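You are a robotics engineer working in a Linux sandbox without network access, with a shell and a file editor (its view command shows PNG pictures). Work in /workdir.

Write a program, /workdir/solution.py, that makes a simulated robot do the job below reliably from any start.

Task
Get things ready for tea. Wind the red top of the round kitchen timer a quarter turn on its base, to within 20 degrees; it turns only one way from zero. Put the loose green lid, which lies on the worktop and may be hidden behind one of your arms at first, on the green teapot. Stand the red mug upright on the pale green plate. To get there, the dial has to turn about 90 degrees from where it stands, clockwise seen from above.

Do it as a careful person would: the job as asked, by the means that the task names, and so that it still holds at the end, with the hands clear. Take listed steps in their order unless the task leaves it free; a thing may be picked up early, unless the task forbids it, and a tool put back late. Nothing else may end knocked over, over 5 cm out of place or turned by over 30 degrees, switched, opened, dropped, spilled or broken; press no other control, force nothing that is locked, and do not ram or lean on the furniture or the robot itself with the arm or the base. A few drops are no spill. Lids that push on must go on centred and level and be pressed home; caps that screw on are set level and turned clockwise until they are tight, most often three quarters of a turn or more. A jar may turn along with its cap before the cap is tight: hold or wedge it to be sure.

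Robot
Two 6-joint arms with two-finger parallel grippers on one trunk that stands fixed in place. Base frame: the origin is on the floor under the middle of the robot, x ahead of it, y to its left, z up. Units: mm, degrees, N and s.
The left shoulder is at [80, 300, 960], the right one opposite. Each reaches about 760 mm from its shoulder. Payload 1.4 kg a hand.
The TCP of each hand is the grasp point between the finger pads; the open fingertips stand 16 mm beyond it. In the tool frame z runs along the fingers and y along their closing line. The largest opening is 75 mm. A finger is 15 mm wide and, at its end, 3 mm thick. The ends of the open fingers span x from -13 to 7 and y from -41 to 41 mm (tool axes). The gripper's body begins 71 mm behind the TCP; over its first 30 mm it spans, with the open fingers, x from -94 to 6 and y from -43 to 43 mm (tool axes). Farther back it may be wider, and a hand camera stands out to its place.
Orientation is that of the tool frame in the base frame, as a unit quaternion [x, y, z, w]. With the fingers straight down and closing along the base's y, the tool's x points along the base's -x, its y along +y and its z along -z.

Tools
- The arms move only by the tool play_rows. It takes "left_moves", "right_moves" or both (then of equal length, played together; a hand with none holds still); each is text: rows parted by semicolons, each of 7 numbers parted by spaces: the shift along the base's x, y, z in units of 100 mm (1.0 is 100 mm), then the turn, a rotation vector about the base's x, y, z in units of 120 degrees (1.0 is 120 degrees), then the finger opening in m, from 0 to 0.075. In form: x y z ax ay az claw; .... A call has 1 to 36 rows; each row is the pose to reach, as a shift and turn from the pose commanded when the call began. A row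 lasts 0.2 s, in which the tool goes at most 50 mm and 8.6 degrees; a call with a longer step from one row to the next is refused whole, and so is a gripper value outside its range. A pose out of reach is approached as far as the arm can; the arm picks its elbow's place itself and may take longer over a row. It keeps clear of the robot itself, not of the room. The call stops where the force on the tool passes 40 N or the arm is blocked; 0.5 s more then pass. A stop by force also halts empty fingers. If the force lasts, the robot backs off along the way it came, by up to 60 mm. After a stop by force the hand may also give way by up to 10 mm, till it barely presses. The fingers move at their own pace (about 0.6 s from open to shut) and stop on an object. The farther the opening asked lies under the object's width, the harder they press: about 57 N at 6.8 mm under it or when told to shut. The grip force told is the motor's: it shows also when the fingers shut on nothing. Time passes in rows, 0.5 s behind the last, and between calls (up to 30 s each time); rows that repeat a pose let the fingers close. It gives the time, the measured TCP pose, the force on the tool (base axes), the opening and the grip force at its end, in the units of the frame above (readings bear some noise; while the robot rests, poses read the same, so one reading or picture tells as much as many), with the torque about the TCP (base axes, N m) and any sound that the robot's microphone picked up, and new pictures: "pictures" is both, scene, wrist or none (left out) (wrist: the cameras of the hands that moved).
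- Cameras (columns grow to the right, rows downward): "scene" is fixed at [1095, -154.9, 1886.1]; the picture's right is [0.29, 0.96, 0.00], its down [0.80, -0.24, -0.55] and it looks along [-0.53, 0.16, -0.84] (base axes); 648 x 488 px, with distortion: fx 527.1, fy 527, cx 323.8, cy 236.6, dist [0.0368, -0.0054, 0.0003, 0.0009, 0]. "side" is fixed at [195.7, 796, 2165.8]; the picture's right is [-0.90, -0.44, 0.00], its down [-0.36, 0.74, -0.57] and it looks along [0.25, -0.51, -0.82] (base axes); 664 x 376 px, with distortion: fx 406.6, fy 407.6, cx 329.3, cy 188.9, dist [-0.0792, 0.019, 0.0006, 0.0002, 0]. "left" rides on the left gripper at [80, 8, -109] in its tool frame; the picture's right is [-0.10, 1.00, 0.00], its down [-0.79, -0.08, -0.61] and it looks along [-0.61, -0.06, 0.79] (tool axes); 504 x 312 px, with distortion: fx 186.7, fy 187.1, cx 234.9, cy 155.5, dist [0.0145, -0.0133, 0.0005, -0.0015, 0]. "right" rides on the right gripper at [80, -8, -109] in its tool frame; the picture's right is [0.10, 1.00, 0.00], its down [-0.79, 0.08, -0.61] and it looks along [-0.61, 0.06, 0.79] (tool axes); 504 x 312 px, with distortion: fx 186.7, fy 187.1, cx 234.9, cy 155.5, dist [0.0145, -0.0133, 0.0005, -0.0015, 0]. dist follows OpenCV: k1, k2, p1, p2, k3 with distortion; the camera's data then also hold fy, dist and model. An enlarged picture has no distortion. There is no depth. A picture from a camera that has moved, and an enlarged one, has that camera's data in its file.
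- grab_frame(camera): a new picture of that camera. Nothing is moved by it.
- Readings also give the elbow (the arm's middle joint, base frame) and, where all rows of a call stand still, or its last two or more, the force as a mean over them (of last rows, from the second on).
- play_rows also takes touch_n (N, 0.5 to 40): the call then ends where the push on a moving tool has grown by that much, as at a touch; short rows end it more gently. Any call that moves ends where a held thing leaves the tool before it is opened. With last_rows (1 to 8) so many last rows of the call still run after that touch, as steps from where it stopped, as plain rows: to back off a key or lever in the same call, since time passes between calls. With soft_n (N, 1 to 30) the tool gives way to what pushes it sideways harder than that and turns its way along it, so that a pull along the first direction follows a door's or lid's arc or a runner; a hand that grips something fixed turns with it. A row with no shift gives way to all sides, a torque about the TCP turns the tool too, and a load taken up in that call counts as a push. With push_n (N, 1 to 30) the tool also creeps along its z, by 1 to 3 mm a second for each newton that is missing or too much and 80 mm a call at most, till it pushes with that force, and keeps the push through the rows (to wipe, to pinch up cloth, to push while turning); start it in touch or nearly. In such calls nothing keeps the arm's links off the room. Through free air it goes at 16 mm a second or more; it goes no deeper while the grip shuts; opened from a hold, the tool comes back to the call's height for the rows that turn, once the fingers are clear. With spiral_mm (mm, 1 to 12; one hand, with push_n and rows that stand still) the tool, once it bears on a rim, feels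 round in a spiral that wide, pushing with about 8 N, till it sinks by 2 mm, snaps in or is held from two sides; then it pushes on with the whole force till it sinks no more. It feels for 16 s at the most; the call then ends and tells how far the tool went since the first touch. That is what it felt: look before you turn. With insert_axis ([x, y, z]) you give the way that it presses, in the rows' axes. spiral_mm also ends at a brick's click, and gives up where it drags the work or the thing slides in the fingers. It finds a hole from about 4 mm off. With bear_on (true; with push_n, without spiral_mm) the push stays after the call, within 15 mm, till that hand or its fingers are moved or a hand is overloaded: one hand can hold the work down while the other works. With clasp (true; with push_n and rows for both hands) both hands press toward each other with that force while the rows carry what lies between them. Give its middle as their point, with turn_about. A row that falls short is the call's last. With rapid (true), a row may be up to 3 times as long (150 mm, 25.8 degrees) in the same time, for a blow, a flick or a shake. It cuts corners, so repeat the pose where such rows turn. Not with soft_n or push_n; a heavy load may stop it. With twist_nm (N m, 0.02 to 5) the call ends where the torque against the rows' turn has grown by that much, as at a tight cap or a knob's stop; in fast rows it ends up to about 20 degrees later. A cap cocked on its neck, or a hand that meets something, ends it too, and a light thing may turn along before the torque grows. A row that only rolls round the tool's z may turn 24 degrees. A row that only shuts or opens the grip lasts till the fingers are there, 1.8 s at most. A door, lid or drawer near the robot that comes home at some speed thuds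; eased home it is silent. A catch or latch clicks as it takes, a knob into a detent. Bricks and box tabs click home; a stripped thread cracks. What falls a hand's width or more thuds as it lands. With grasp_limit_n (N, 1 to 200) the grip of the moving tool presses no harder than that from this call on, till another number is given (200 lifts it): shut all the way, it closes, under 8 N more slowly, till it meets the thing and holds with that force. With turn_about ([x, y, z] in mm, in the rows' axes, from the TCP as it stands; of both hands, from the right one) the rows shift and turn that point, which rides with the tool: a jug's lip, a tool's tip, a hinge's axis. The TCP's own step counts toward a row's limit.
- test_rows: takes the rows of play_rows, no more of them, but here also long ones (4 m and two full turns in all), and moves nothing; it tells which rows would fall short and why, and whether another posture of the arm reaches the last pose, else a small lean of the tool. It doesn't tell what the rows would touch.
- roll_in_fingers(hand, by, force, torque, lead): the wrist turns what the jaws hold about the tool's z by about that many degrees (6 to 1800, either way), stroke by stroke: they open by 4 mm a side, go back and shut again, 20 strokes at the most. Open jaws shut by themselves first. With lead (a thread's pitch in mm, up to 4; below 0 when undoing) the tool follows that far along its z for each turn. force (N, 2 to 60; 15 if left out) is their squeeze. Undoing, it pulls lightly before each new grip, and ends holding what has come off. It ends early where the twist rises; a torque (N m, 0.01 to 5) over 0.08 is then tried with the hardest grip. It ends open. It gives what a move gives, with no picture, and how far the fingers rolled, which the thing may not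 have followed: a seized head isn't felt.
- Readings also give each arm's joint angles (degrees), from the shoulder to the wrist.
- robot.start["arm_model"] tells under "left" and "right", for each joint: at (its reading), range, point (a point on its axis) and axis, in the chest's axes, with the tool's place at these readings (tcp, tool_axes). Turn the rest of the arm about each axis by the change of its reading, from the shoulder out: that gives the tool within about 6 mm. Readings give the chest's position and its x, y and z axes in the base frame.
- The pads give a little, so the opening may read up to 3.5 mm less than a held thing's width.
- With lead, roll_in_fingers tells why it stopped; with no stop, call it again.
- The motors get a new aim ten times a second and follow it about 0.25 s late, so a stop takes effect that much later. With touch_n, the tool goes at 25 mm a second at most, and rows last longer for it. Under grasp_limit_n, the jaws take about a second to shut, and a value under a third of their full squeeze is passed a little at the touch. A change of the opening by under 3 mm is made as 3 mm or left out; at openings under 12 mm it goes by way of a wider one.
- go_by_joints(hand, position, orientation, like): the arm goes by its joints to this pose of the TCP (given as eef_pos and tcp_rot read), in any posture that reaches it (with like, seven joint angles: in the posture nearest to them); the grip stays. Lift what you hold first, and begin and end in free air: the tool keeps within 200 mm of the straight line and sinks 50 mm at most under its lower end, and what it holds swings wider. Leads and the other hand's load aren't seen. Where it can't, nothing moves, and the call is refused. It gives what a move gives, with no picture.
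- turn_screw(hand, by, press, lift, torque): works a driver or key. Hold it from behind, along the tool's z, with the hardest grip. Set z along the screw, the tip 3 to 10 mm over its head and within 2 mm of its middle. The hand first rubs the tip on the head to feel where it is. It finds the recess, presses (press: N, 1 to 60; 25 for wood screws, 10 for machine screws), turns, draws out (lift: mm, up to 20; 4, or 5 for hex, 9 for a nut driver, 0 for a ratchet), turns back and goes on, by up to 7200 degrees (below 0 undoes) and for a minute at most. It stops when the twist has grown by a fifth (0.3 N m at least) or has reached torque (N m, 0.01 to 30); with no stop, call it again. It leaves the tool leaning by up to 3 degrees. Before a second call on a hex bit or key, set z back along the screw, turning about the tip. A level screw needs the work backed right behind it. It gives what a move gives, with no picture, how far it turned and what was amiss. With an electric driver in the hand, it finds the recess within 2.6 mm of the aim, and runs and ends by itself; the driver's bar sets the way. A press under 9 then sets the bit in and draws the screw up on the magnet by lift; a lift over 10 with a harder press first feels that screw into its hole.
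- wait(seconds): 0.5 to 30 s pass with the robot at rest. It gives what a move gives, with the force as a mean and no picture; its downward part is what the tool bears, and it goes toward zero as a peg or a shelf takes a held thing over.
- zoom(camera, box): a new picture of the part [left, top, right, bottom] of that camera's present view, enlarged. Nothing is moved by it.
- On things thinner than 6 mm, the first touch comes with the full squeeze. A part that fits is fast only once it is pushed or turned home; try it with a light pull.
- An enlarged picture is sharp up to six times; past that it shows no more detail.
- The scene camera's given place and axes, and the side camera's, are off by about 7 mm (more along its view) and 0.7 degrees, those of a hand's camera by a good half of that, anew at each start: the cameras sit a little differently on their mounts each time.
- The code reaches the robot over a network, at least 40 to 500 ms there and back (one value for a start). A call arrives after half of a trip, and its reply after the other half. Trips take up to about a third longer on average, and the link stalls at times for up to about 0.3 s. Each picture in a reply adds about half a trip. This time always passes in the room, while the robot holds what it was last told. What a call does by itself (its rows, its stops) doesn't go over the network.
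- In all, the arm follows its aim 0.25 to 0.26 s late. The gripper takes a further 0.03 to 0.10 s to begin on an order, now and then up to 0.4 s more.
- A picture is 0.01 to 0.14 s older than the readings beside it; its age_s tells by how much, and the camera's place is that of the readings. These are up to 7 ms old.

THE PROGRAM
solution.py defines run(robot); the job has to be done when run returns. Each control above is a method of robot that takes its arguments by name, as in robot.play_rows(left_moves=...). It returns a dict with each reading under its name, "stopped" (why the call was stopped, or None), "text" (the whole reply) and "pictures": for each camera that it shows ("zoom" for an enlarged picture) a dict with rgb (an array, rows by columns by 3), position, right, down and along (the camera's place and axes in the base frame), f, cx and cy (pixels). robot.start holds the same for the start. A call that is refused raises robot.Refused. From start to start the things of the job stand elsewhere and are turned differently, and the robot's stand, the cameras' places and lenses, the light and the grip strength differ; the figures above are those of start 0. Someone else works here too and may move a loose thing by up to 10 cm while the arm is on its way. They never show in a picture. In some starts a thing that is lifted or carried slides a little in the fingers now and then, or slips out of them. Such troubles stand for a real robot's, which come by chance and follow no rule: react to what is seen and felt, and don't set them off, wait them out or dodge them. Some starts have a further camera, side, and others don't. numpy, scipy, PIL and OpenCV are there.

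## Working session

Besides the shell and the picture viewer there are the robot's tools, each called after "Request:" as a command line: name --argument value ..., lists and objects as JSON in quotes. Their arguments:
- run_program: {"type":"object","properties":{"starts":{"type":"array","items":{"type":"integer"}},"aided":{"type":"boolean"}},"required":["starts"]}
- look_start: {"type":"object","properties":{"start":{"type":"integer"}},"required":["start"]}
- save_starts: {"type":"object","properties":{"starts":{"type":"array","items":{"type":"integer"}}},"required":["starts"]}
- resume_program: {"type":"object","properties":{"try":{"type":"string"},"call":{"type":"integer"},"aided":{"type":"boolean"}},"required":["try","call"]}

Start 0 reads:
clock: 0.0
left_eef_pos: [393.5, 300.8, 889.5]
left_tcp_rot: [0.002, 1.0, -0.001, -0.009]
left_force: [-0.6, 0.7, -0.2]
left_torque: [0.0, -0.03, 0.01]
left_gripper_width: 75.0
left_finger_force: 0.0
left_joint angles: [-0.2, 26.7, 0.0, 92.5, 61.8, 89.9, -0.3]
left_elbow: [198.1, 300.0, 1196.0]
right_eef_pos: [393.5, -297.7, 884.3]
right_tcp_rot: [-0.004, 1.0, 0.003, -0.007]
right_force: [-0.1, -0.7, -0.2]
right_torque: [0.07, 0.0, -0.01]
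right_gripper_width: 75.0
right_finger_force: 0.1
right_joint angles: [0.2, 26.9, 0.0, 93.4, 60.6, 89.6, -0.2]
right_elbow: [198.9, -299.0, 1194.9]
chest position: [-0.1, -0.0, 960.2]
chest axes: [[1.0, 0.0, 0.0], [0.0, 1.0, 0.0], [0.0, 0.0, 1.0]]
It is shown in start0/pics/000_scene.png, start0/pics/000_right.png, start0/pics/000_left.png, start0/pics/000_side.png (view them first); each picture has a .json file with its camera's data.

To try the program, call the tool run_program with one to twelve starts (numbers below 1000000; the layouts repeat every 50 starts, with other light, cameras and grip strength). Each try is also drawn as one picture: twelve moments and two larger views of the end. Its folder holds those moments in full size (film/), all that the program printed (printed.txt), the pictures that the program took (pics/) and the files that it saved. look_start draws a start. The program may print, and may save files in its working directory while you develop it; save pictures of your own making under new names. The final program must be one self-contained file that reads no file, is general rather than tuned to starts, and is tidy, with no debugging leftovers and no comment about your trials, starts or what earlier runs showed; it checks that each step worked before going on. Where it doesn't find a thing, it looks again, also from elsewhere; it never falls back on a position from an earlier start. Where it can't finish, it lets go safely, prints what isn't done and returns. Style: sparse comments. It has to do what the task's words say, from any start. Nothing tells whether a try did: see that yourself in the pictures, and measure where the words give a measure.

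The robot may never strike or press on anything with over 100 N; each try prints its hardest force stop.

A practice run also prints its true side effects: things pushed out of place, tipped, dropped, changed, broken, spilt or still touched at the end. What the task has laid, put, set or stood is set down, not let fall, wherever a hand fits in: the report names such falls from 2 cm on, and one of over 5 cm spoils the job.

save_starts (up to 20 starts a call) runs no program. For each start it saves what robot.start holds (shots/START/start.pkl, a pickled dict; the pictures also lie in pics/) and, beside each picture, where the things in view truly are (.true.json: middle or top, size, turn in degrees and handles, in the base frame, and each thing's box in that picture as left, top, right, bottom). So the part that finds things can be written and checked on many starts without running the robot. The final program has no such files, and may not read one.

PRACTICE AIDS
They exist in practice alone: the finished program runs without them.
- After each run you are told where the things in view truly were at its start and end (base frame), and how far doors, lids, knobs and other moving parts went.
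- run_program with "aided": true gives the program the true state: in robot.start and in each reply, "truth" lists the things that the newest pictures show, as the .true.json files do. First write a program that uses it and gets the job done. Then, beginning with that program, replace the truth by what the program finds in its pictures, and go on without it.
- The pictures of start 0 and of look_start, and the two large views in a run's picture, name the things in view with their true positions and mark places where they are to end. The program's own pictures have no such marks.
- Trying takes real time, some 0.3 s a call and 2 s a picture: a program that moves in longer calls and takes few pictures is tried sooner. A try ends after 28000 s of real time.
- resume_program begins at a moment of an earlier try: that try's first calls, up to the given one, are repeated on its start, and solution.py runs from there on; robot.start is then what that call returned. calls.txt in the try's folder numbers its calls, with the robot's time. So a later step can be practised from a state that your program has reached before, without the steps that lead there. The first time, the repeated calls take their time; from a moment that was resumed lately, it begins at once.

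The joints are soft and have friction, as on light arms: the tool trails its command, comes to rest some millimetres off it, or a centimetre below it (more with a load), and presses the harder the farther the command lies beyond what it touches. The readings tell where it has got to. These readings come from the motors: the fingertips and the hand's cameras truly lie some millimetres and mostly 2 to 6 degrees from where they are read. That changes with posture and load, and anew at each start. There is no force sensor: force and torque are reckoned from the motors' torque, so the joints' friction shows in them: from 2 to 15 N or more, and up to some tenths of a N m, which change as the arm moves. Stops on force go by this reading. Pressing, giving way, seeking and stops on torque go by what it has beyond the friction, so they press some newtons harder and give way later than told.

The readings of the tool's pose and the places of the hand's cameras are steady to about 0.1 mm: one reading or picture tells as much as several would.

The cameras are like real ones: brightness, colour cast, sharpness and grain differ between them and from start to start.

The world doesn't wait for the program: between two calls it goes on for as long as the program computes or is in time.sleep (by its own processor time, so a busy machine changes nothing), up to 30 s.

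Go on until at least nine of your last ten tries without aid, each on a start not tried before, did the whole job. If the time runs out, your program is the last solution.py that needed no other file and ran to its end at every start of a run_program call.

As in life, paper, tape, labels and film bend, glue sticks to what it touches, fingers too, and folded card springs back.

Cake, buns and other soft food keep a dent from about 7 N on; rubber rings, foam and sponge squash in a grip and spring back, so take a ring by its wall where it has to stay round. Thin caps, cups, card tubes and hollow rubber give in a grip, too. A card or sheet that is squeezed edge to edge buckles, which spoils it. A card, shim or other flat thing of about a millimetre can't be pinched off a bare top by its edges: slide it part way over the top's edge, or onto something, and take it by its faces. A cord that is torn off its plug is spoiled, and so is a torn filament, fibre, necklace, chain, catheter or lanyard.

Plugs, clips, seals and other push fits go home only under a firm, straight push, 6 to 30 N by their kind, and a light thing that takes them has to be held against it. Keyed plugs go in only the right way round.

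```bash
cd /workdir; ls -laR . | head -50; cat start0/pics/*.json; python3 --version; nproc; free -g
```

```text
.:
total 16
drwxr-xr-x  4 agent agent 4096 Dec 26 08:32 .
drwxr-xr-x 22 root  root  4096 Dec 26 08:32 ..
drwxr-xr-x  2 agent agent 4096 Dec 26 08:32 pics
drwxr-xr-x  3 agent agent 4096 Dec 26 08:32 start0

./pics:
total 8
drwxr-xr-x 2 agent agent 4096 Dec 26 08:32 .
drwxr-xr-x 4 agent agent 4096 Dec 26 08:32 ..

./start0:
total 12
drwxr-xr-x 3 agent agent 4096 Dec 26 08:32 .
drwxr-xr-x 4 agent agent 4096 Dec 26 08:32 ..
drwxr-xr-x 2 agent agent 4096 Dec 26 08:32 pics

./start0/pics:
total 1236
drwxr-xr-x 2 agent agent   4096 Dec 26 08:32 .
drwxr-xr-x 3 agent agent   4096 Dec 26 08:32 ..
-rw-r--r-- 1 agent agent    276 Jan  1  1970 000_left.json
-rw-r--r-- 1 agent agent 177269 Jan  1  1970 000_left.png
-rw-r--r-- 1 agent agent    275 Jan  1  1970 000_right.json
-rw-r--r-- 1 agent agent 233138 Jan  1  1970 000_right.png
-rw-r--r-- 1 agent agent    274 Jan  1  1970 000_scene.json
-rw-r--r-- 1 agent agent 474396 Jan  1  1970 000_scene.png
-rw-r--r-- 1 agent agent    273 Jan  1  1970 000_side.json
-rw-r--r-- 1 agent agent 350031 Jan  1  1970 000_side.png
{"position": [314.9, 308.4, 1000.1], "right": [0.0999, 0.995, -0.0036], "down": [0.7965, -0.0778, 0.5997], "along": [0.5965, -0.0628, -0.8002], "f": 186.7, "cx": 234.9, "cy": 155.5, "fy": 187.1, "dist": [0.0145, -0.0133, 0.0005, -0.0015, 0], "model": "radial", "age_s": 0.038}{"position": [315.5, -306.8, 995.8], "right": [-0.1056, 0.9944, 0.0075], "down": [0.7943, 0.0798, 0.6022], "along": [0.5982, 0.0697, -0.7983], "f": 186.7, "cx": 234.9, "cy": 155.5, "fy": 187.1, "dist": [0.0145, -0.0133, 0.0005, -0.0015, 0], "model": "radial", "age_s": 0.037}{"position": [1095.0, -154.9, 1886.1], "right": [0.2917, 0.9565, 0.0],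 "down": [0.799, -0.2437, -0.5497], "along": [-0.5258, 0.1604, -0.8354], "f": 527.1, "cx": 323.8, "cy": 236.6, "fy": 527.0, "dist": [0.0368, -0.0054, 0.0003, 0.0009, 0], "model": "radial", "age_s": 0.029}{"position": [195.7, 796.0, 2165.8], "right": [-0.9001, -0.4356, 0.0], "down": [-0.3582, 0.7402, -0.569], "along": [0.2479, -0.5122, -0.8223], "f": 406.6, "cx": 329.3, "cy": 188.9, "fy": 407.6, "dist": [-0.0792, 0.019, 0.0006, 0.0002, 0], "model": "radial", "age_s": 0.037}Python 3.13.15
2
               total        used        free      shared  buff/cache   available
Mem:               3           0           3           0           0           3
Swap:              0           0           0
```

View /workdir/start0/pics/000_scene.png

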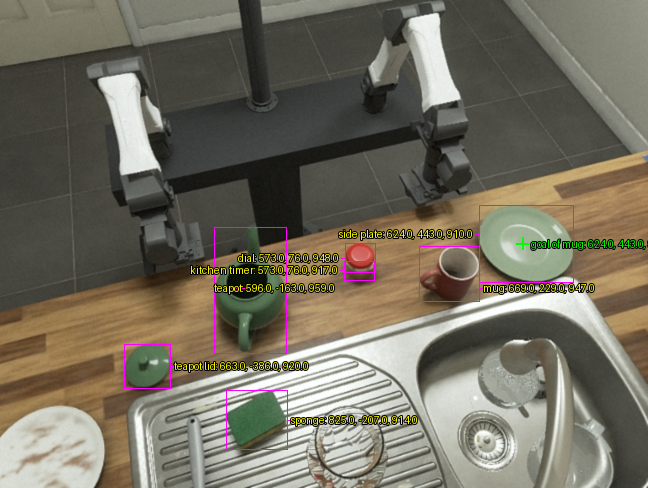

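View /workdir/start0/pics/000_side.png

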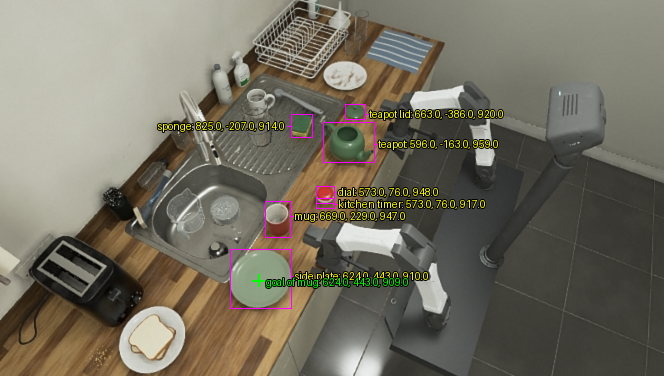

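View /workdir/start0/pics/000_left.png

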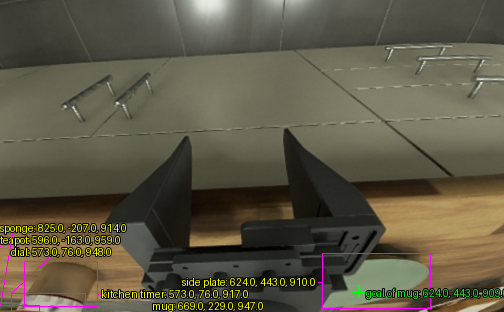

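View /workdir/start0/pics/000_right.png

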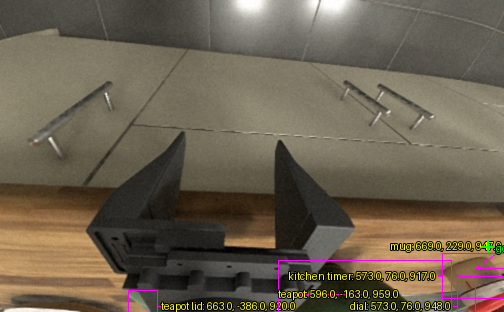

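Request:
save_starts --starts '[0,1,2,3,4,5,6,7,8,9,10,11,12,13,14,15,16,17,18,19]'

```text
shots/0: start.pkl, pics/000_scene.true.json, pics/000_right.true.json, pics/000_left.true.json, pics/000_side.true.json
shots/1: start.pkl, pics/000_scene.true.json, pics/000_right.true.json, pics/000_left.true.json, pics/000_side.true.json
shots/2: start.pkl, pics/000_scene.true.json, pics/000_right.true.json, pics/000_left.true.json, pics/000_side.true.json
shots/3: start.pkl, pics/000_scene.true.json, pics/000_right.true.json, pics/000_left.true.json, pics/000_side.true.json
shots/4: start.pkl, pics/000_scene.true.json, pics/000_right.true.json, pics/000_left.true.json, pics/000_side.true.json
shots/5: start.pkl, pics/000_scene.true.json, pics/000_right.true.json, pics/000_left.true.json, pics/000_side.true.json
shots/6: start.pkl, pics/000_scene.true.json, pics/000_right.true.json, pics/000_left.true.json, pics/000_side.true.json
shots/7: start.pkl, pics/000_scene.true.json, pics/000_right.true.json, pics/000_left.true.json, pics/000_side.true.json
shots/8: start.pkl, pics/000_scene.true.json, pics/000_right.true.json, pics/000_left.true.json, pics/000_side.true.json
shots/9: start.pkl, pics/000_scene.true.json, pics/000_right.true.json, pics/000_left.true.json, pics/000_side.true.json
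shots/10: start.pkl, pics/000_scene.true.json, pics/000_right.true.json, pics/000_left.true.json, pics/000_side.true.json
shots/11: start.pkl, pics/000_scene.true.json, pics/000_right.true.json, pics/000_left.true.json, pics/000_side.true.json
shots/12: start.pkl, pics/000_scene.true.json, pics/000_right.true.json, pics/000_left.true.json, pics/000_side.true.json
shots/13: start.pkl, pics/000_scene.true.json, pics/000_right.true.json, pics/000_left.true.json, pics/000_side.true.json
shots/14: start.pkl, pics/000_scene.true.json, pics/000_right.true.json, pics/000_left.true.json, pics/000_side.true.json
shots/15: start.pkl, pics/000_scene.true.json, pics/000_right.true.json, pics/000_left.true.json, pics/000_side.true.json
shots/16: start.pkl, pics/000_scene.true.json, pics/000_right.true.json, pics/000_left.true.json, pics/000_side.true.json
shots/17: start.pkl, pics/000_scene.true.json, pics/000_right.true.json, pics/000_left.true.json, pics/000_side.true.json
shots/18: start.pkl, pics/000_scene.true.json, pics/000_right.true.json, pics/000_left.true.json, pics/000_side.true.json
shots/19: start.pkl, pics/000_scene.true.json, pics/000_right.true.json, pics/000_left.true.json, pics/000_side.true.json
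```

```bash
cd /workdir; ls -R shots | head -40; cat shots/0/pics/*scene*.true.json; pip list 2>/dev/null
```

```text
shots:
0
1
10
11
12
13
14
15
16
17
18
19
2
3
4
5
6
7
8
9

shots/0:
pics
start.pkl

shots/0/pics:
000_left.json
000_left.png
000_left.true.json
000_right.json
000_right.png
000_right.true.json
000_scene.json
000_scene.png
000_scene.true.json
000_side.json
000_side.png
000_side.true.json

{"time_s": 0.0, "things": [{"name": "dial", "centre": [573.0, 76.0, 948.0], "moves": "turns", "axis": [0.0, 0.0, -1.0], "pivot": [573.0, 76.0, 939.0], "now": 0.0, "shut_open": [0.0, 355.0], "box": [345, 243, 375, 272]}, {"name": "teapot lid", "centre": [663.0, -386.0, 920.0], "size": [86.0, 86.0, 40.0], "yaw": -42.0, "tilt": 0, "foot_top_z": [900.0, 940.0], "handles": [[663.0, -386.0, 936.0]], "box": [124, 344, 170, 388]}, {"name": "teapot", "centre": [596.0, -163.0, 959.0], "size": [253.0, 140.0, 119.0], "yaw": -17.0, "tilt": 0, "foot_top_z": [900.0, 1019.0], "handles": [[711.0, -199.0, 968.0]], "box": [214, 227, 286, 353]}, {"name": "mug", "centre": [669.0, 229.0, 947.0], "size": [116.0, 78.0, 95.0], "yaw": -91.0, "tilt": 0, "foot_top_z": [900.0, 995.0], "handles": [[668.0, 176.0, 955.0]], "box": [419, 246, 479, 301]}, {"name": "side plate", "centre": [624.0, 443.0, 910.0], "size": [200.0, 197.0, 20.0], "yaw": -79.0, "tilt": 0, "foot_top_z": [900.0, 920.0], "box": [479, 205, 573, 282]}, {"name": "kitchen timer", "centre": [573.0, 76.0, 917.0], "size": [62.0, 62.0, 34.0], "yaw": -14.0, "tilt": 0, "foot_top_z": [900.0, 934.0], "box": [344, 261, 374, 280]}, {"name": "sponge", "centre": [825.0, -207.0, 914.0], "corners": [[864.0, -245.0, 901.0], [845.0, -157.0, 926.0], [786.0, -169.0, 901.0], [805.0, -257.0, 926.0]], "top_z": 929.0, "box": [226, 390, 287, 449]}]}
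```

Request:
save_starts --starts '[20,21,22,23,24,25,26,27,28,29,30,31,32,33,34,35,36,37,38,39]'

```text
shots/20: start.pkl, pics/000_scene.true.json, pics/000_right.true.json, pics/000_left.true.json, pics/000_side.true.json
shots/21: start.pkl, pics/000_scene.true.json, pics/000_right.true.json, pics/000_left.true.json, pics/000_side.true.json
shots/22: start.pkl, pics/000_scene.true.json, pics/000_right.true.json, pics/000_left.true.json, pics/000_side.true.json
shots/23: start.pkl, pics/000_scene.true.json, pics/000_right.true.json, pics/000_left.true.json, pics/000_side.true.json
shots/24: start.pkl, pics/000_scene.true.json, pics/000_right.true.json, pics/000_left.true.json, pics/000_side.true.json
shots/25: start.pkl, pics/000_scene.true.json, pics/000_right.true.json, pics/000_left.true.json, pics/000_side.true.json
shots/26: start.pkl, pics/000_scene.true.json, pics/000_right.true.json, pics/000_left.true.json, pics/000_side.true.json
shots/27: start.pkl, pics/000_scene.true.json, pics/000_right.true.json, pics/000_left.true.json, pics/000_side.true.json
shots/28: start.pkl, pics/000_scene.true.json, pics/000_right.true.json, pics/000_left.true.json, pics/000_side.true.json
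shots/29: start.pkl, pics/000_scene.true.json, pics/000_right.true.json, pics/000_left.true.json, pics/000_side.true.json
shots/30: start.pkl, pics/000_scene.true.json, pics/000_right.true.json, pics/000_left.true.json, pics/000_side.true.json
shots/31: start.pkl, pics/000_scene.true.json, pics/000_right.true.json, pics/000_left.true.json, pics/000_side.true.json
shots/32: start.pkl, pics/000_scene.true.json, pics/000_right.true.json, pics/000_left.true.json, pics/000_side.true.json
shots/33: start.pkl, pics/000_scene.true.json, pics/000_right.true.json, pics/000_left.true.json, pics/000_side.true.json
shots/34: start.pkl, pics/000_scene.true.json, pics/000_right.true.json, pics/000_left.true.json, pics/000_side.true.json
shots/35: start.pkl, pics/000_scene.true.json, pics/000_right.true.json, pics/000_left.true.json, pics/000_side.true.json
shots/36: start.pkl, pics/000_scene.true.json, pics/000_right.true.json, pics/000_left.true.json, pics/000_side.true.json
shots/37: start.pkl, pics/000_scene.true.json, pics/000_right.true.json, pics/000_left.true.json, pics/000_side.true.json
shots/38: start.pkl, pics/000_scene.true.json, pics/000_right.true.json, pics/000_left.true.json, pics/000_side.true.json
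shots/39: start.pkl, pics/000_scene.true.json, pics/000_right.true.json, pics/000_left.true.json, pics/000_side.true.json
```

```bash
cd /workdir; cat > t1.py <<'E'
import pickle, json, numpy as np
d=pickle.load(open('shots/0/start.pkl','rb'))
for k,v in d.items():
    if k=='pictures':
        for c,p in v.items():
            print(c,{a:(b.shape if hasattr(b,'shape') and b.ndim==3 else b) for a,b in p.items()})
    else: print(k,repr(v))
for s in range(20):
    d=pickle.load(open(f'shots/{s}/start.pkl','rb'))
    T={}
    for c in d['pictures']:
        for t in json.load(open(f'shots/{s}/pics/000_{c}.true.json'))['things']:
            T[t['name']]=t
    print(s,list(d['pictures']), d['left_eef_pos'], d['pictures']['scene']['position'],d['pictures']['scene']['rgb'].shape)
    for n,t in sorted(T.items()):
        print('   ',n,{k:v for k,v in t.items() if k not in('name','box','corners','moves','axis')})
E
python3 t1.py; python3 -c "
import cv2, scipy, numpy; print(cv2.__version__, scipy.__version__, numpy.__version__)
import importlib
for m in ['matplotlib','sklearn','torch','skimage','numba']:
    try: importlib.import_module(m); print(m,'ok')
    except Exception as e: print(m,'no')
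"
```

```text
stopped None
text 'clock: 0.0\nleft_eef_pos: [393.5, 300.8, 889.5]\nleft_tcp_rot: [0.002, 1.0, -0.001, -0.009]\nleft_force: [-0.6, 0.7, -0.2]\nleft_torque: [0.0, -0.03, 0.01]\nleft_gripper_width: 75.0\nleft_finger_force: 0.0\nleft_joint angles: [-0.2, 26.7, 0.0, 92.5, 61.8, 89.9, -0.3]\nleft_elbow: [198.1, 300.0, 1196.0]\nright_eef_pos: [393.5, -297.7, 884.3]\nright_tcp_rot: [-0.004, 1.0, 0.003, -0.007]\nright_force: [-0.1, -0.7, -0.2]\nright_torque: [0.07, 0.0, -0.01]\nright_gripper_width: 75.0\nright_finger_force: 0.1\nright_joint angles: [0.2, 26.9, 0.0, 93.4, 60.6, 89.6, -0.2]\nright_elbow: [198.9, -299.0, 1194.9]\nchest position: [-0.1, -0.0, 960.2]\nchest axes: [[1.0, 0.0, 0.0], [0.0, 1.0, 0.0], [0.0, 0.0, 1.0]]'
clock 0.0
left_eef_pos [393.5, 300.8, 889.5]
left_tcp_rot [0.002, 1.0, -0.001, -0.009]
left_force [-0.6, 0.7, -0.2]
left_torque [0.0, -0.03, 0.01]
left_gripper_width 75.0
left_finger_force 0.0
left_joint angles [-0.2, 26.7, 0.0, 92.5, 61.8, 89.9, -0.3]
left_elbow [198.1, 300.0, 1196.0]
right_eef_pos [393.5, -297.7, 884.3]
right_tcp_rot [-0.004, 1.0, 0.003, -0.007]
right_force [-0.1, -0.7, -0.2]
right_torque [0.07, 0.0, -0.01]
right_gripper_width 75.0
right_finger_force 0.1
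right_joint angles [0.2, 26.9, 0.0, 93.4, 60.6, 89.6, -0.2]
right_elbow [198.9, -299.0, 1194.9]
chest position [-0.1, -0.0, 960.2]
chest axes [[1.0, 0.0, 0.0], [0.0, 1.0, 0.0], [0.0, 0.0, 1.0]]
scene {'position': array([1095. , -154.9, 1886.1]), 'right': array([0.2917, 0.9565, 0.    ]), 'down': array([ 0.799 , -0.2437, -0.5497]), 'along': array([-0.5258,  0.1604, -0.8354]), 'f': 527.1, 'cx': 323.8, 'cy': 236.6, 'fy': 527.0, 'dist': array([ 0.0368, -0.0054,  0.0003,  0.0009,  0.    ]), 'model': 'radial', 'age_s': 0.029, 'rgb': (488, 648, 3)}
right {'position': array([ 315.5, -306.8,  995.8]), 'right': array([-0.1056,  0.9944,  0.0075]), 'down': array([0.7943, 0.0798, 0.6022]), 'along': array([ 0.5982,  0.0697, -0.7983]), 'f': 186.7, 'cx': 234.9, 'cy': 155.5, 'fy': 187.1, 'dist': array([ 0.0145, -0.0133,  0.0005, -0.0015,  0.    ]), 'model': 'radial', 'age_s': 0.037, 'rgb': (312, 504, 3)}
left {'position': array([ 314.9,  308.4, 1000.1]), 'right': array([ 0.0999,  0.995 , -0.0036]), 'down': array([ 0.7965, -0.0778,  0.5997]), 'along': array([ 0.5965, -0.0628, -0.8002]), 'f': 186.7, 'cx': 234.9, 'cy': 155.5, 'fy': 187.1, 'dist': array([ 0.0145, -0.0133,  0.0005, -0.0015,  0.    ]), 'model': 'radial', 'age_s': 0.038, 'rgb': (312, 504, 3)}
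side {'position': array([ 195.7,  796. , 2165.8]), 'right': array([-0.9001, -0.4356,  0.    ]), 'down': array([-0.3582,  0.7402, -0.569 ]), 'along': array([ 0.2479, -0.5122, -0.8223]), 'f': 406.6, 'cx': 329.3, 'cy': 188.9, 'fy': 407.6, 'dist': array([-0.0792,  0.019 ,  0.0006,  0.0002,  0.    ]), 'model': 'radial', 'age_s': 0.037, 'rgb': (376, 664, 3)}
arm_model {'left': {'at': [-0.18, 26.66, 0.0, 92.49, 61.84, 89.93, -0.33], 'range': [[-148.0, 173.0], [-88.0, 118.0], [0.0, 0.0], [2.0, 175.0], [-88.0, 88.0], [2.0, 178.0], [-118.0, 118.0]], 'point': [[60.0, 300.0, -40.9], [80.0, 300.0, 0.0], [80.0, 300.0, 0.0], [198.5, 300.4, 235.9], [441.7, 301.1, 169.0], [479.9, 301.3, 94.3], [439.8, 301.1, 59.7]], 'axis': [[0.0, 0.0, -1.0], [-0.0031, 1.0, 0.0], [0.0, 0.0, 0.0], [-0.0031, 1.0, 0.0], [-0.0031, 1.0, 0.0], [0.9998, 0.0031, -0.0173], [0.0173, 0.0013, 0.9999]], 'slides': [False, False, False, False, False, False, False], 'tcp': [393.5, 301.1, -70.5], 'tool_axes': [[-0.9998, 0.0026, 0.0173], [0.0026, 1.0, -0.0013], [-0.0173, -0.0013, -0.9999]]}, 'right': {'at': [0.24, 26.87, 0.0, 93.37, 60.6, 89.58, -0.23], 'range': [[-148.0, 173.0], [-88.0, 118.0], [0.0, 0.0], [2.0, 175.0], [-88.0, 88.0], [2.0, 178.0], [-118.0, 118.0]], 'point': [[60.0, -300.0, -40.9], [80.0, -299.9, 0.0], [80.0, -299.9, 0.0], [199.3, -299.4, 235.5], [441.2, -298.4, 163.9], [479.6, -298.2, 89.4], [439.6, -298.1, 54.6]], 'axis': [[0.0, 0.0, 1.0], [-0.0043, 1.0, 0.0], [0.0, 0.0, 0.0], [-0.0043, 1.0, 0.0], [-0.0043, 1.0, 0.0], [-0.9999, -0.0043, 0.0148], [-0.0148, 0.0072, -0.9999]], 'slides': [False, False, False, False, False, False, False], 'tcp': [393.6, -297.5, -75.7], 'tool_axes': [[-0.9999, -0.0082, 0.0148], [-0.0081, 0.9999, 0.0073], [-0.0148, 0.0072, -0.9999]]}}
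0 ['scene', 'right', 'left', 'side'] [393.5, 300.8, 889.5] [1095.  -154.9 1886.1] (488, 648, 3)
    dial {'centre': [573.0, 76.0, 948.0], 'pivot': [573.0, 76.0, 939.0], 'now': 0.0, 'shut_open': [0.0, 355.0]}
    kitchen timer {'centre': [573.0, 76.0, 917.0], 'size': [62.0, 62.0, 34.0], 'yaw': -14.0, 'tilt': 0, 'foot_top_z': [900.0, 934.0]}
    mug {'centre': [669.0, 229.0, 947.0], 'size': [116.0, 78.0, 95.0], 'yaw': -91.0, 'tilt': 0, 'foot_top_z': [900.0, 995.0], 'handles': [[668.0, 176.0, 955.0]]}
    side plate {'centre': [624.0, 443.0, 910.0], 'size': [200.0, 197.0, 20.0], 'yaw': -79.0, 'tilt': 0, 'foot_top_z': [900.0, 920.0]}
    sponge {'centre': [825.0, -207.0, 914.0], 'top_z': 929.0}
    teapot {'centre': [596.0, -163.0, 959.0], 'size': [253.0, 140.0, 119.0], 'yaw': -17.0, 'tilt': 0, 'foot_top_z': [900.0, 1019.0], 'handles': [[711.0, -199.0, 968.0]]}
    teapot lid {'centre': [663.0, -386.0, 920.0], 'size': [86.0, 86.0, 40.0], 'yaw': -42.0, 'tilt': 0, 'foot_top_z': [900.0, 940.0], 'handles': [[663.0, -386.0, 936.0]]}
1 ['scene', 'right', 'left', 'side'] [300.3, 246.5, 884.5] [ 957.5 -602.8 1745. ] (488, 648, 3)
    dial {'centre': [530.0, -64.0, 948.0], 'pivot': [530.0, -64.0, 939.0], 'now': 0.0, 'shut_open': [0.0, 355.0]}
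    kitchen timer {'centre': [530.0, -64.0, 917.0], 'size': [62.0, 62.0, 34.0], 'yaw': 82.0, 'tilt': 0, 'foot_top_z': [900.0, 934.0]}
    mug {'centre': [502.0, 68.0, 947.0], 'size': [116.0, 78.0, 95.0], 'yaw': -33.0, 'tilt': 0, 'foot_top_z': [900.0, 995.0], 'handles': [[547.0, 39.0, 955.0]]}
    side plate {'centre': [445.0, 397.0, 910.0], 'size': [200.0, 197.0, 20.0], 'yaw': 79.0, 'tilt': 0, 'foot_top_z': [900.0, 920.0]}
    sponge {'centre': [725.0, -284.0, 914.0], 'top_z': 929.0}
    teapot {'centre': [492.0, -256.0, 959.0], 'size': [253.0, 140.0, 119.0], 'yaw': -137.0, 'tilt': 0, 'foot_top_z': [900.0, 1019.0], 'handles': [[404.0, -338.0, 968.0]]}
    teapot lid {'centre': [565.0, -491.0, 920.0], 'size': [86.0, 86.0, 40.0], 'yaw': 46.0, 'tilt': 0, 'foot_top_z': [900.0, 940.0], 'handles': [[565.0, -491.0, 936.0]]}
2 ['scene', 'right', 'left', 'side'] [398.8, 298.2, 884.5] [1118.1 -227.2 1816.4] (488, 648, 3)
    dial {'centre': [536.0, 157.0, 948.0], 'pivot': [536.0, 157.0, 939.0], 'now': 0.0, 'shut_open': [0.0, 355.0]}
    kitchen timer {'centre': [536.0, 157.0, 917.0], 'size': [62.0, 62.0, 34.0], 'yaw': 28.0, 'tilt': 0, 'foot_top_z': [900.0, 934.0]}
    mug {'centre': [655.0, 222.0, 947.0], 'size': [116.0, 78.0, 95.0], 'yaw': 93.0, 'tilt': 0, 'foot_top_z': [900.0, 995.0], 'handles': [[652.0, 275.0, 955.0]]}
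    side plate {'centre': [580.0, 471.0, 910.0], 'size': [200.0, 197.0, 20.0], 'yaw': 163.0, 'tilt': 0, 'foot_top_z': [900.0, 920.0]}
    teapot {'centre': [637.0, -90.0, 959.0], 'size': [253.0, 140.0, 119.0], 'yaw': 110.0, 'tilt': 0, 'foot_top_z': [900.0, 1019.0], 'handles': [[596.0, 23.0, 968.0]]}
    teapot lid {'centre': [664.0, -357.0, 920.0], 'size': [86.0, 86.0, 40.0], 'yaw': -98.0, 'tilt': 0, 'foot_top_z': [900.0, 940.0], 'handles': [[664.0, -357.0, 936.0]]}
3 ['scene', 'right', 'left', 'side'] [397.2, 300.9, 885.3] [ 196.3  661.1 1823.3] (488, 648, 3)
    dial {'centre': [536.0, -22.0, 948.0], 'pivot': [536.0, -22.0, 939.0], 'now': 0.0, 'shut_open': [0.0, 355.0]}
    kitchen timer {'centre': [536.0, -22.0, 917.0], 'size': [62.0, 62.0, 34.0], 'yaw': -119.0, 'tilt': 0, 'foot_top_z': [900.0, 934.0]}
    mug {'centre': [664.0, 183.0, 947.0], 'size': [116.0, 78.0, 95.0], 'yaw': -85.0, 'tilt': 0, 'foot_top_z': [900.0, 995.0], 'handles': [[669.0, 130.0, 955.0]]}
    side plate {'centre': [589.0, 430.0, 910.0], 'size': [200.0, 197.0, 20.0], 'yaw': 23.0, 'tilt': 0, 'foot_top_z': [900.0, 920.0]}
    teapot {'centre': [558.0, -215.0, 959.0], 'size': [253.0, 140.0, 119.0], 'yaw': -143.0, 'tilt': 0, 'foot_top_z': [900.0, 1019.0], 'handles': [[462.0, -288.0, 968.0]]}
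    teapot lid {'centre': [629.0, -451.0, 920.0], 'size': [86.0, 86.0, 40.0], 'yaw': -88.0, 'tilt': 0, 'foot_top_z': [900.0, 940.0], 'handles': [[629.0, -451.0, 936.0]]}
4 ['scene', 'right', 'left', 'side'] [306.4, 297.7, 885.3] [1055.2  257.1 1917. ] (488, 648, 3)
    dial {'centre': [665.0, 88.0, 948.0], 'pivot': [665.0, 88.0, 939.0], 'now': 0.0, 'shut_open': [0.0, 355.0]}
    kitchen timer {'centre': [665.0, 88.0, 917.0], 'size': [62.0, 62.0, 34.0], 'yaw': 131.0, 'tilt': 0, 'foot_top_z': [900.0, 934.0]}
    mug {'centre': [517.0, 203.0, 947.0], 'size': [116.0, 78.0, 95.0], 'yaw': 14.0, 'tilt': 0, 'foot_top_z': [900.0, 995.0], 'handles': [[569.0, 216.0, 955.0]]}
    side plate {'centre': [566.0, 460.0, 910.0], 'size': [200.0, 197.0, 20.0], 'yaw': -41.0, 'tilt': 0, 'foot_top_z': [900.0, 920.0]}
    sponge {'centre': [825.0, -203.0, 914.0], 'top_z': 929.0}
    teapot {'centre': [589.0, -156.0, 959.0], 'size': [253.0, 140.0, 119.0], 'yaw': -130.0, 'tilt': 0, 'foot_top_z': [900.0, 1019.0], 'handles': [[512.0, -249.0, 968.0]]}
    teapot lid {'centre': [627.0, -407.0, 920.0], 'size': [86.0, 86.0, 40.0], 'yaw': 168.0, 'tilt': 0, 'foot_top_z': [900.0, 940.0], 'handles': [[627.0, -407.0, 936.0]]}
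5 ['scene', 'right', 'left', 'side'] [398.7, 300.6, 885.3] [  -3.2  540.5 1748.9] (488, 648, 3)
    dial {'centre': [567.0, 38.0, 948.0], 'pivot': [567.0, 38.0, 939.0], 'now': 0.0, 'shut_open': [0.0, 355.0]}
    kitchen timer {'centre': [567.0, 38.0, 917.0], 'size': [62.0, 62.0, 34.0], 'yaw': -3.0, 'tilt': 0, 'foot_top_z': [900.0, 934.0]}
    mug {'centre': [572.0, 162.0, 947.0], 'size': [116.0, 78.0, 95.0], 'yaw': -61.0, 'tilt': 0, 'foot_top_z': [900.0, 995.0], 'handles': [[598.0, 116.0, 955.0]]}
    side plate {'centre': [559.0, 393.0, 910.0], 'size': [200.0, 197.0, 20.0], 'yaw': -102.0, 'tilt': 0, 'foot_top_z': [900.0, 920.0]}
    sponge {'centre': [825.0, -199.0, 914.0], 'top_z': 929.0}
    teapot {'centre': [569.0, -154.0, 959.0], 'size': [253.0, 140.0, 119.0], 'yaw': 131.0, 'tilt': 0, 'foot_top_z': [900.0, 1019.0], 'handles': [[490.0, -62.0, 968.0]]}
    teapot lid {'centre': [647.0, -376.0, 920.0], 'size': [86.0, 86.0, 40.0], 'yaw': 28.0, 'tilt': 0, 'foot_top_z': [900.0, 940.0], 'handles': [[647.0, -376.0, 936.0]]}
6 ['scene', 'right', 'left', 'side'] [399.2, 303.6, 885.5] [1066.  619. 1717.] (488, 648, 3)
    dial {'centre': [493.0, 153.0, 948.0], 'pivot': [493.0, 153.0, 939.0], 'now': 0.0, 'shut_open': [0.0, 355.0]}
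    kitchen timer {'centre': [493.0, 153.0, 917.0], 'size': [62.0, 62.0, 34.0], 'yaw': 135.0, 'tilt': 0, 'foot_top_z': [900.0, 934.0]}
    mug {'centre': [625.0, 160.0, 947.0], 'size': [116.0, 78.0, 95.0], 'yaw': 20.0, 'tilt': 0, 'foot_top_z': [900.0, 995.0], 'handles': [[675.0, 179.0, 955.0]]}
    side plate {'centre': [585.0, 446.0, 910.0], 'size': [200.0, 197.0, 20.0], 'yaw': -55.0, 'tilt': 0, 'foot_top_z': [900.0, 920.0]}
    teapot {'centre': [627.0, -169.0, 959.0], 'size': [253.0, 140.0, 119.0], 'yaw': 74.0, 'tilt': 0, 'foot_top_z': [900.0, 1019.0], 'handles': [[660.0, -53.0, 968.0]]}
    teapot lid {'centre': [645.0, -409.0, 920.0], 'size': [86.0, 86.0, 40.0], 'yaw': -85.0, 'tilt': 0, 'foot_top_z': [900.0, 940.0], 'handles': [[645.0, -409.0, 936.0]]}
7 ['scene', 'right', 'left', 'side'] [397.6, 300.8, 886.9] [ 524.  -755.4 1654.4] (488, 648, 3)
    dial {'centre': [629.0, 95.0, 948.0], 'pivot': [629.0, 95.0, 939.0], 'now': 0.0, 'shut_open': [0.0, 355.0]}
    kitchen timer {'centre': [629.0, 95.0, 917.0], 'size': [62.0, 62.0, 34.0], 'yaw': -84.0, 'tilt': 0, 'foot_top_z': [900.0, 934.0]}
    mug {'centre': [570.0, 200.0, 947.0], 'size': [116.0, 78.0, 95.0], 'yaw': -178.0, 'tilt': 0, 'foot_top_z': [900.0, 995.0], 'handles': [[517.0, 199.0, 955.0]]}
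    side plate {'centre': [619.0, 381.0, 910.0], 'size': [200.0, 197.0, 20.0], 'yaw': 95.0, 'tilt': 0, 'foot_top_z': [900.0, 920.0]}
    teapot {'centre': [617.0, -184.0, 959.0], 'size': [253.0, 140.0, 119.0], 'yaw': -18.0, 'tilt': 0, 'foot_top_z': [900.0, 1019.0], 'handles': [[732.0, -221.0, 968.0]]}
    teapot lid {'centre': [655.0, -402.0, 920.0], 'size': [86.0, 86.0, 40.0], 'yaw': 81.0, 'tilt': 0, 'foot_top_z': [900.0, 940.0], 'handles': [[655.0, -402.0, 936.0]]}
8 ['scene', 'right', 'left', 'side'] [397.9, 302.1, 885.0] [ 190.2  781.  1746.5] (488, 648, 3)
    dial {'centre': [645.0, 38.0, 948.0], 'pivot': [645.0, 38.0, 939.0], 'now': 0.0, 'shut_open': [0.0, 355.0]}
    kitchen timer {'centre': [645.0, 38.0, 917.0], 'size': [62.0, 62.0, 34.0], 'yaw': -31.0, 'tilt': 0, 'foot_top_z': [900.0, 934.0]}
    mug {'centre': [580.0, 211.0, 947.0], 'size': [116.0, 78.0, 95.0], 'yaw': -176.0, 'tilt': 0, 'foot_top_z': [900.0, 995.0], 'handles': [[527.0, 208.0, 955.0]]}
    side plate {'centre': [611.0, 501.0, 910.0], 'size': [200.0, 197.0, 20.0], 'yaw': -110.0, 'tilt': 0, 'foot_top_z': [900.0, 920.0]}
    teapot {'centre': [672.0, -150.0, 959.0], 'size': [253.0, 140.0, 119.0], 'yaw': -3.0, 'tilt': 0, 'foot_top_z': [900.0, 1019.0], 'handles': [[793.0, -155.0, 968.0]]}
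    teapot lid {'centre': [713.0, -376.0, 920.0], 'size': [86.0, 86.0, 40.0], 'yaw': -82.0, 'tilt': 0, 'foot_top_z': [900.0, 940.0], 'handles': [[713.0, -376.0, 936.0]]}
9 ['scene', 'right', 'left', 'side'] [398.2, 297.4, 885.5] [1048.3  543.5 1783.1] (488, 648, 3)
    dial {'centre': [509.0, 15.0, 948.0], 'pivot': [509.0, 15.0, 939.0], 'now': 0.0, 'shut_open': [0.0, 355.0]}
    kitchen timer {'centre': [509.0, 15.0, 917.0], 'size': [62.0, 62.0, 34.0], 'yaw': 173.0, 'tilt': 0, 'foot_top_z': [900.0, 934.0]}
    mug {'centre': [600.0, 204.0, 947.0], 'size': [116.0, 78.0, 95.0], 'yaw': 113.0, 'tilt': 0, 'foot_top_z': [900.0, 995.0], 'handles': [[579.0, 254.0, 955.0]]}
    side plate {'centre': [595.0, 427.0, 910.0], 'size': [200.0, 197.0, 20.0], 'yaw': -122.0, 'tilt': 0, 'foot_top_z': [900.0, 920.0]}
    teapot {'centre': [571.0, -217.0, 959.0], 'size': [253.0, 140.0, 119.0], 'yaw': -152.0, 'tilt': 0, 'foot_top_z': [900.0, 1019.0], 'handles': [[465.0, -275.0, 968.0]]}
    teapot lid {'centre': [651.0, -421.0, 920.0], 'size': [86.0, 86.0, 40.0], 'yaw': -79.0, 'tilt': 0, 'foot_top_z': [900.0, 940.0], 'handles': [[651.0, -421.0, 936.0]]}
10 ['scene', 'right', 'left', 'side'] [398.0, 303.1, 885.3] [ 734.5 -534.1 1874.4] (488, 648, 3)
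    dial {'centre': [488.0, 24.0, 948.0], 'pivot': [488.0, 24.0, 939.0], 'now': 0.0, 'shut_open': [0.0, 355.0]}
    kitchen timer {'centre': [488.0, 24.0, 917.0], 'size': [62.0, 62.0, 34.0], 'yaw': -66.0, 'tilt': 0, 'foot_top_z': [900.0, 934.0]}
    mug {'centre': [631.0, 202.0, 947.0], 'size': [116.0, 78.0, 95.0], 'yaw': 32.0, 'tilt': 0, 'foot_top_z': [900.0, 995.0], 'handles': [[677.0, 230.0, 955.0]]}
    side plate {'centre': [586.0, 454.0, 910.0], 'size': [200.0, 197.0, 20.0], 'yaw': -106.0, 'tilt': 0, 'foot_top_z': [900.0, 920.0]}
    teapot {'centre': [585.0, -176.0, 959.0], 'size': [253.0, 140.0, 119.0], 'yaw': -90.0, 'tilt': 0, 'foot_top_z': [900.0, 1019.0], 'handles': [[585.0, -297.0, 968.0]]}
    teapot lid {'centre': [659.0, -387.0, 920.0], 'size': [86.0, 86.0, 40.0], 'yaw': 69.0, 'tilt': 0, 'foot_top_z': [900.0, 940.0], 'handles': [[659.0, -387.0, 936.0]]}
11 ['scene', 'right', 'left', 'side'] [398.5, 302.7, 885.4] [ 148.   613.5 1874.7] (488, 648, 3)
    dial {'centre': [643.0, 5.0, 948.0], 'pivot': [643.0, 5.0, 939.0], 'now': 0.0, 'shut_open': [0.0, 355.0]}
    kitchen timer {'centre': [643.0, 5.0, 917.0], 'size': [62.0, 62.0, 34.0], 'yaw': -57.0, 'tilt': 0, 'foot_top_z': [900.0, 934.0]}
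    mug {'centre': [576.0, 220.0, 947.0], 'size': [116.0, 78.0, 95.0], 'yaw': 45.0, 'tilt': 0, 'foot_top_z': [900.0, 995.0], 'handles': [[613.0, 258.0, 955.0]]}
    side plate {'centre': [573.0, 475.0, 910.0], 'size': [200.0, 197.0, 20.0], 'yaw': -109.0, 'tilt': 0, 'foot_top_z': [900.0, 920.0]}
    teapot {'centre': [559.0, -186.0, 959.0], 'size': [253.0, 140.0, 119.0], 'yaw': -178.0, 'tilt': 0, 'foot_top_z': [900.0, 1019.0], 'handles': [[438.0, -191.0, 968.0]]}
    teapot lid {'centre': [631.0, -392.0, 920.0], 'size': [86.0, 86.0, 40.0], 'yaw': 107.0, 'tilt': 0, 'foot_top_z': [900.0, 940.0], 'handles': [[631.0, -392.0, 936.0]]}
12 ['scene', 'right', 'left', 'side'] [306.5, 298.4, 885.3] [ 131.5  544.4 1883. ] (488, 648, 3)
    dial {'centre': [530.0, 35.0, 948.0], 'pivot': [530.0, 35.0, 939.0], 'now': 0.0, 'shut_open': [0.0, 355.0]}
    kitchen timer {'centre': [530.0, 35.0, 917.0], 'size': [62.0, 62.0, 34.0], 'yaw': -17.0, 'tilt': 0, 'foot_top_z': [900.0, 934.0]}
    mug {'centre': [537.0, 209.0, 947.0], 'size': [116.0, 78.0, 95.0], 'yaw': -53.0, 'tilt': 0, 'foot_top_z': [900.0, 995.0], 'handles': [[570.0, 166.0, 955.0]]}
    side plate {'centre': [557.0, 439.0, 910.0], 'size': [200.0, 197.0, 20.0], 'yaw': -42.0, 'tilt': 0, 'foot_top_z': [900.0, 920.0]}
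    teapot {'centre': [617.0, -160.0, 959.0], 'size': [253.0, 140.0, 119.0], 'yaw': -47.0, 'tilt': 0, 'foot_top_z': [900.0, 1019.0], 'handles': [[698.0, -249.0, 968.0]]}
    teapot lid {'centre': [642.0, -400.0, 920.0], 'size': [86.0, 86.0, 40.0], 'yaw': 166.0, 'tilt': 0, 'foot_top_z': [900.0, 940.0], 'handles': [[642.0, -400.0, 936.0]]}
13 ['scene', 'right', 'left', 'side'] [397.7, 297.2, 885.6] [ 735.  -621.2 1721.6] (488, 648, 3)
    dial {'centre': [523.0, 87.0, 948.0], 'pivot': [523.0, 87.0, 939.0], 'now': 0.0, 'shut_open': [0.0, 355.0]}
    kitchen timer {'centre': [523.0, 87.0, 917.0], 'size': [62.0, 62.0, 34.0], 'yaw': 168.0, 'tilt': 0, 'foot_top_z': [900.0, 934.0]}
    mug {'centre': [589.0, 213.0, 947.0], 'size': [116.0, 78.0, 95.0], 'yaw': -93.0, 'tilt': 0, 'foot_top_z': [900.0, 995.0], 'handles': [[587.0, 160.0, 955.0]]}
    side plate {'centre': [548.0, 478.0, 910.0], 'size': [200.0, 197.0, 20.0], 'yaw': 91.0, 'tilt': 0, 'foot_top_z': [900.0, 920.0]}
    teapot {'centre': [609.0, -102.0, 959.0], 'size': [253.0, 140.0, 119.0], 'yaw': 138.0, 'tilt': 0, 'foot_top_z': [900.0, 1019.0], 'handles': [[519.0, -22.0, 968.0]]}
    teapot lid {'centre': [654.0, -323.0, 920.0], 'size': [86.0, 86.0, 40.0], 'yaw': 127.0, 'tilt': 0, 'foot_top_z': [900.0, 940.0], 'handles': [[654.0, -323.0, 936.0]]}
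14 ['scene', 'right', 'left', 'side'] [397.1, 297.4, 886.8] [ -90.5  836.4 1991.1] (488, 648, 3)
    dial {'centre': [544.0, 105.0, 948.0], 'pivot': [544.0, 105.0, 939.0], 'now': 0.0, 'shut_open': [0.0, 355.0]}
    kitchen timer {'centre': [544.0, 105.0, 917.0], 'size': [62.0, 62.0, 34.0], 'yaw': -6.0, 'tilt': 0, 'foot_top_z': [900.0, 934.0]}
    mug {'centre': [663.0, 252.0, 947.0], 'size': [116.0, 78.0, 95.0], 'yaw': -94.0, 'tilt': 0, 'foot_top_z': [900.0, 995.0], 'handles': [[659.0, 199.0, 955.0]]}
    side plate {'centre': [551.0, 451.0, 910.0], 'size': [200.0, 197.0, 20.0], 'yaw': -174.0, 'tilt': 0, 'foot_top_z': [900.0, 920.0]}
    sponge {'centre': [825.0, -273.0, 914.0], 'top_z': 929.0}
    teapot {'centre': [608.0, -160.0, 959.0], 'size': [253.0, 140.0, 119.0], 'yaw': 153.0, 'tilt': 0, 'foot_top_z': [900.0, 1019.0], 'handles': [[501.0, -105.0, 968.0]]}
    teapot lid {'centre': [642.0, -399.0, 920.0], 'size': [86.0, 86.0, 40.0], 'yaw': -99.0, 'tilt': 0, 'foot_top_z': [900.0, 940.0], 'handles': [[642.0, -399.0, 936.0]]}
15 ['scene', 'right', 'left', 'side'] [396.6, 300.6, 885.3] [ 577.6 -594.8 1859.6] (488, 648, 3)
    dial {'centre': [627.0, 34.0, 948.0], 'pivot': [627.0, 34.0, 939.0], 'now': 0.0, 'shut_open': [0.0, 355.0]}
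    kitchen timer {'centre': [627.0, 34.0, 917.0], 'size': [62.0, 62.0, 34.0], 'yaw': -57.0, 'tilt': 0, 'foot_top_z': [900.0, 934.0]}
    mug {'centre': [528.0, 175.0, 947.0], 'size': [116.0, 78.0, 95.0], 'yaw': 52.0, 'tilt': 0, 'foot_top_z': [900.0, 995.0], 'handles': [[561.0, 218.0, 955.0]]}
    side plate {'centre': [579.0, 444.0, 910.0], 'size': [200.0, 197.0, 20.0], 'yaw': 178.0, 'tilt': 0, 'foot_top_z': [900.0, 920.0]}
    teapot {'centre': [609.0, -173.0, 959.0], 'size': [253.0, 140.0, 119.0], 'yaw': 59.0, 'tilt': 0, 'foot_top_z': [900.0, 1019.0], 'handles': [[672.0, -70.0, 968.0]]}
    teapot lid {'centre': [665.0, -399.0, 920.0], 'size': [86.0, 86.0, 40.0], 'yaw': -70.0, 'tilt': 0, 'foot_top_z': [900.0, 940.0], 'handles': [[665.0, -399.0, 936.0]]}
16 ['scene', 'right', 'left', 'side'] [318.7, 302.5, 1032.1] [ 606.7  611.9 1859.5] (488, 648, 3)
    dial {'centre': [439.0, -40.0, 948.0], 'pivot': [439.0, -40.0, 939.0], 'now': 0.0, 'shut_open': [0.0, 355.0]}
    kitchen timer {'centre': [439.0, -40.0, 917.0], 'size': [62.0, 62.0, 34.0], 'yaw': -41.0, 'tilt': 0, 'foot_top_z': [900.0, 934.0]}
    mug {'centre': [495.0, 155.0, 947.0], 'size': [116.0, 78.0, 95.0], 'yaw': -103.0, 'tilt': 0, 'foot_top_z': [900.0, 995.0], 'handles': [[483.0, 102.0, 955.0]]}
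    side plate {'centre': [461.0, 381.0, 910.0], 'size': [200.0, 197.0, 20.0], 'yaw': -51.0, 'tilt': 0, 'foot_top_z': [900.0, 920.0]}
    teapot {'centre': [448.0, -243.0, 959.0], 'size': [253.0, 140.0, 119.0], 'yaw': -70.0, 'tilt': 0, 'foot_top_z': [900.0, 1019.0], 'handles': [[490.0, -356.0, 968.0]]}
    teapot lid {'centre': [480.0, -447.0, 920.0], 'size': [86.0, 86.0, 40.0], 'yaw': -6.0, 'tilt': 0, 'foot_top_z': [900.0, 940.0], 'handles': [[480.0, -447.0, 936.0]]}
17 ['scene', 'right', 'left', 'side'] [397.7, 302.9, 885.0] [ 884.9  574.1 1844.1] (488, 648, 3)
    dial {'centre': [561.0, 131.0, 948.0], 'pivot': [561.0, 131.0, 939.0], 'now': 0.0, 'shut_open': [0.0, 355.0]}
    kitchen timer {'centre': [561.0, 131.0, 917.0], 'size': [62.0, 62.0, 34.0], 'yaw': 96.0, 'tilt': 0, 'foot_top_z': [900.0, 934.0]}
    mug {'centre': [686.0, 213.0, 947.0], 'size': [116.0, 78.0, 95.0], 'yaw': 59.0, 'tilt': 0, 'foot_top_z': [900.0, 995.0], 'handles': [[714.0, 259.0, 955.0]]}
    side plate {'centre': [622.0, 424.0, 910.0], 'size': [200.0, 197.0, 20.0], 'yaw': -9.0, 'tilt': 0, 'foot_top_z': [900.0, 920.0]}
    teapot {'centre': [671.0, -99.0, 959.0], 'size': [253.0, 140.0, 119.0], 'yaw': 6.0, 'tilt': 0, 'foot_top_z': [900.0, 1019.0], 'handles': [[792.0, -87.0, 968.0]]}
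    teapot lid {'centre': [708.0, -344.0, 920.0], 'size': [86.0, 86.0, 40.0], 'yaw': -180.0, 'tilt': 0, 'foot_top_z': [900.0, 940.0], 'handles': [[708.0, -344.0, 936.0]]}
18 ['scene', 'right', 'left', 'side'] [397.1, 302.5, 884.8] [ 989.3  583.1 1842.5] (488, 648, 3)
    dial {'centre': [543.0, 6.0, 948.0], 'pivot': [543.0, 6.0, 939.0], 'now': 0.0, 'shut_open': [0.0, 355.0]}
    kitchen timer {'centre': [543.0, 6.0, 917.0], 'size': [62.0, 62.0, 34.0], 'yaw': 154.0, 'tilt': 0, 'foot_top_z': [900.0, 934.0]}
    mug {'centre': [598.0, 231.0, 947.0], 'size': [116.0, 78.0, 95.0], 'yaw': -176.0, 'tilt': 0, 'foot_top_z': [900.0, 995.0], 'handles': [[545.0, 227.0, 955.0]]}
    side plate {'centre': [559.0, 517.0, 910.0], 'size': [200.0, 197.0, 20.0], 'yaw': 98.0, 'tilt': 0, 'foot_top_z': [900.0, 920.0]}
    teapot {'centre': [582.0, -188.0, 959.0], 'size': [253.0, 140.0, 119.0], 'yaw': -104.0, 'tilt': 0, 'foot_top_z': [900.0, 1019.0], 'handles': [[554.0, -305.0, 968.0]]}
    teapot lid {'centre': [645.0, -390.0, 920.0], 'size': [86.0, 86.0, 40.0], 'yaw': -90.0, 'tilt': 0, 'foot_top_z': [900.0, 940.0], 'handles': [[645.0, -390.0, 936.0]]}
19 ['scene', 'right', 'left', 'side'] [400.2, 297.3, 886.8] [ 686.7 -666.6 1742.2] (488, 648, 3)
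    dial {'centre': [495.0, 25.0, 948.0], 'pivot': [495.0, 25.0, 939.0], 'now': 0.0, 'shut_open': [0.0, 355.0]}
    kitchen timer {'centre': [495.0, 25.0, 917.0], 'size': [62.0, 62.0, 34.0], 'yaw': 164.0, 'tilt': 0, 'foot_top_z': [900.0, 934.0]}
    mug {'centre': [542.0, 158.0, 947.0], 'size': [116.0, 78.0, 95.0], 'yaw': 56.0, 'tilt': 0, 'foot_top_z': [900.0, 995.0], 'handles': [[572.0, 202.0, 955.0]]}
    side plate {'centre': [557.0, 392.0, 910.0], 'size': [200.0, 197.0, 20.0], 'yaw': -61.0, 'tilt': 0, 'foot_top_z': [900.0, 920.0]}
    teapot {'centre': [570.0, -195.0, 959.0], 'size': [253.0, 140.0, 119.0], 'yaw': -87.0, 'tilt': 0, 'foot_top_z': [900.0, 1019.0], 'handles': [[577.0, -316.0, 968.0]]}
    teapot lid {'centre': [626.0, -394.0, 920.0], 'size': [86.0, 86.0, 40.0], 'yaw': -172.0, 'tilt': 0, 'foot_top_z': [900.0, 940.0], 'handles': [[626.0, -394.0, 936.0]]}
4.12.0 1.16.1 2.3.5
matplotlib no
sklearn no
torch no
skimage no
numba no
```

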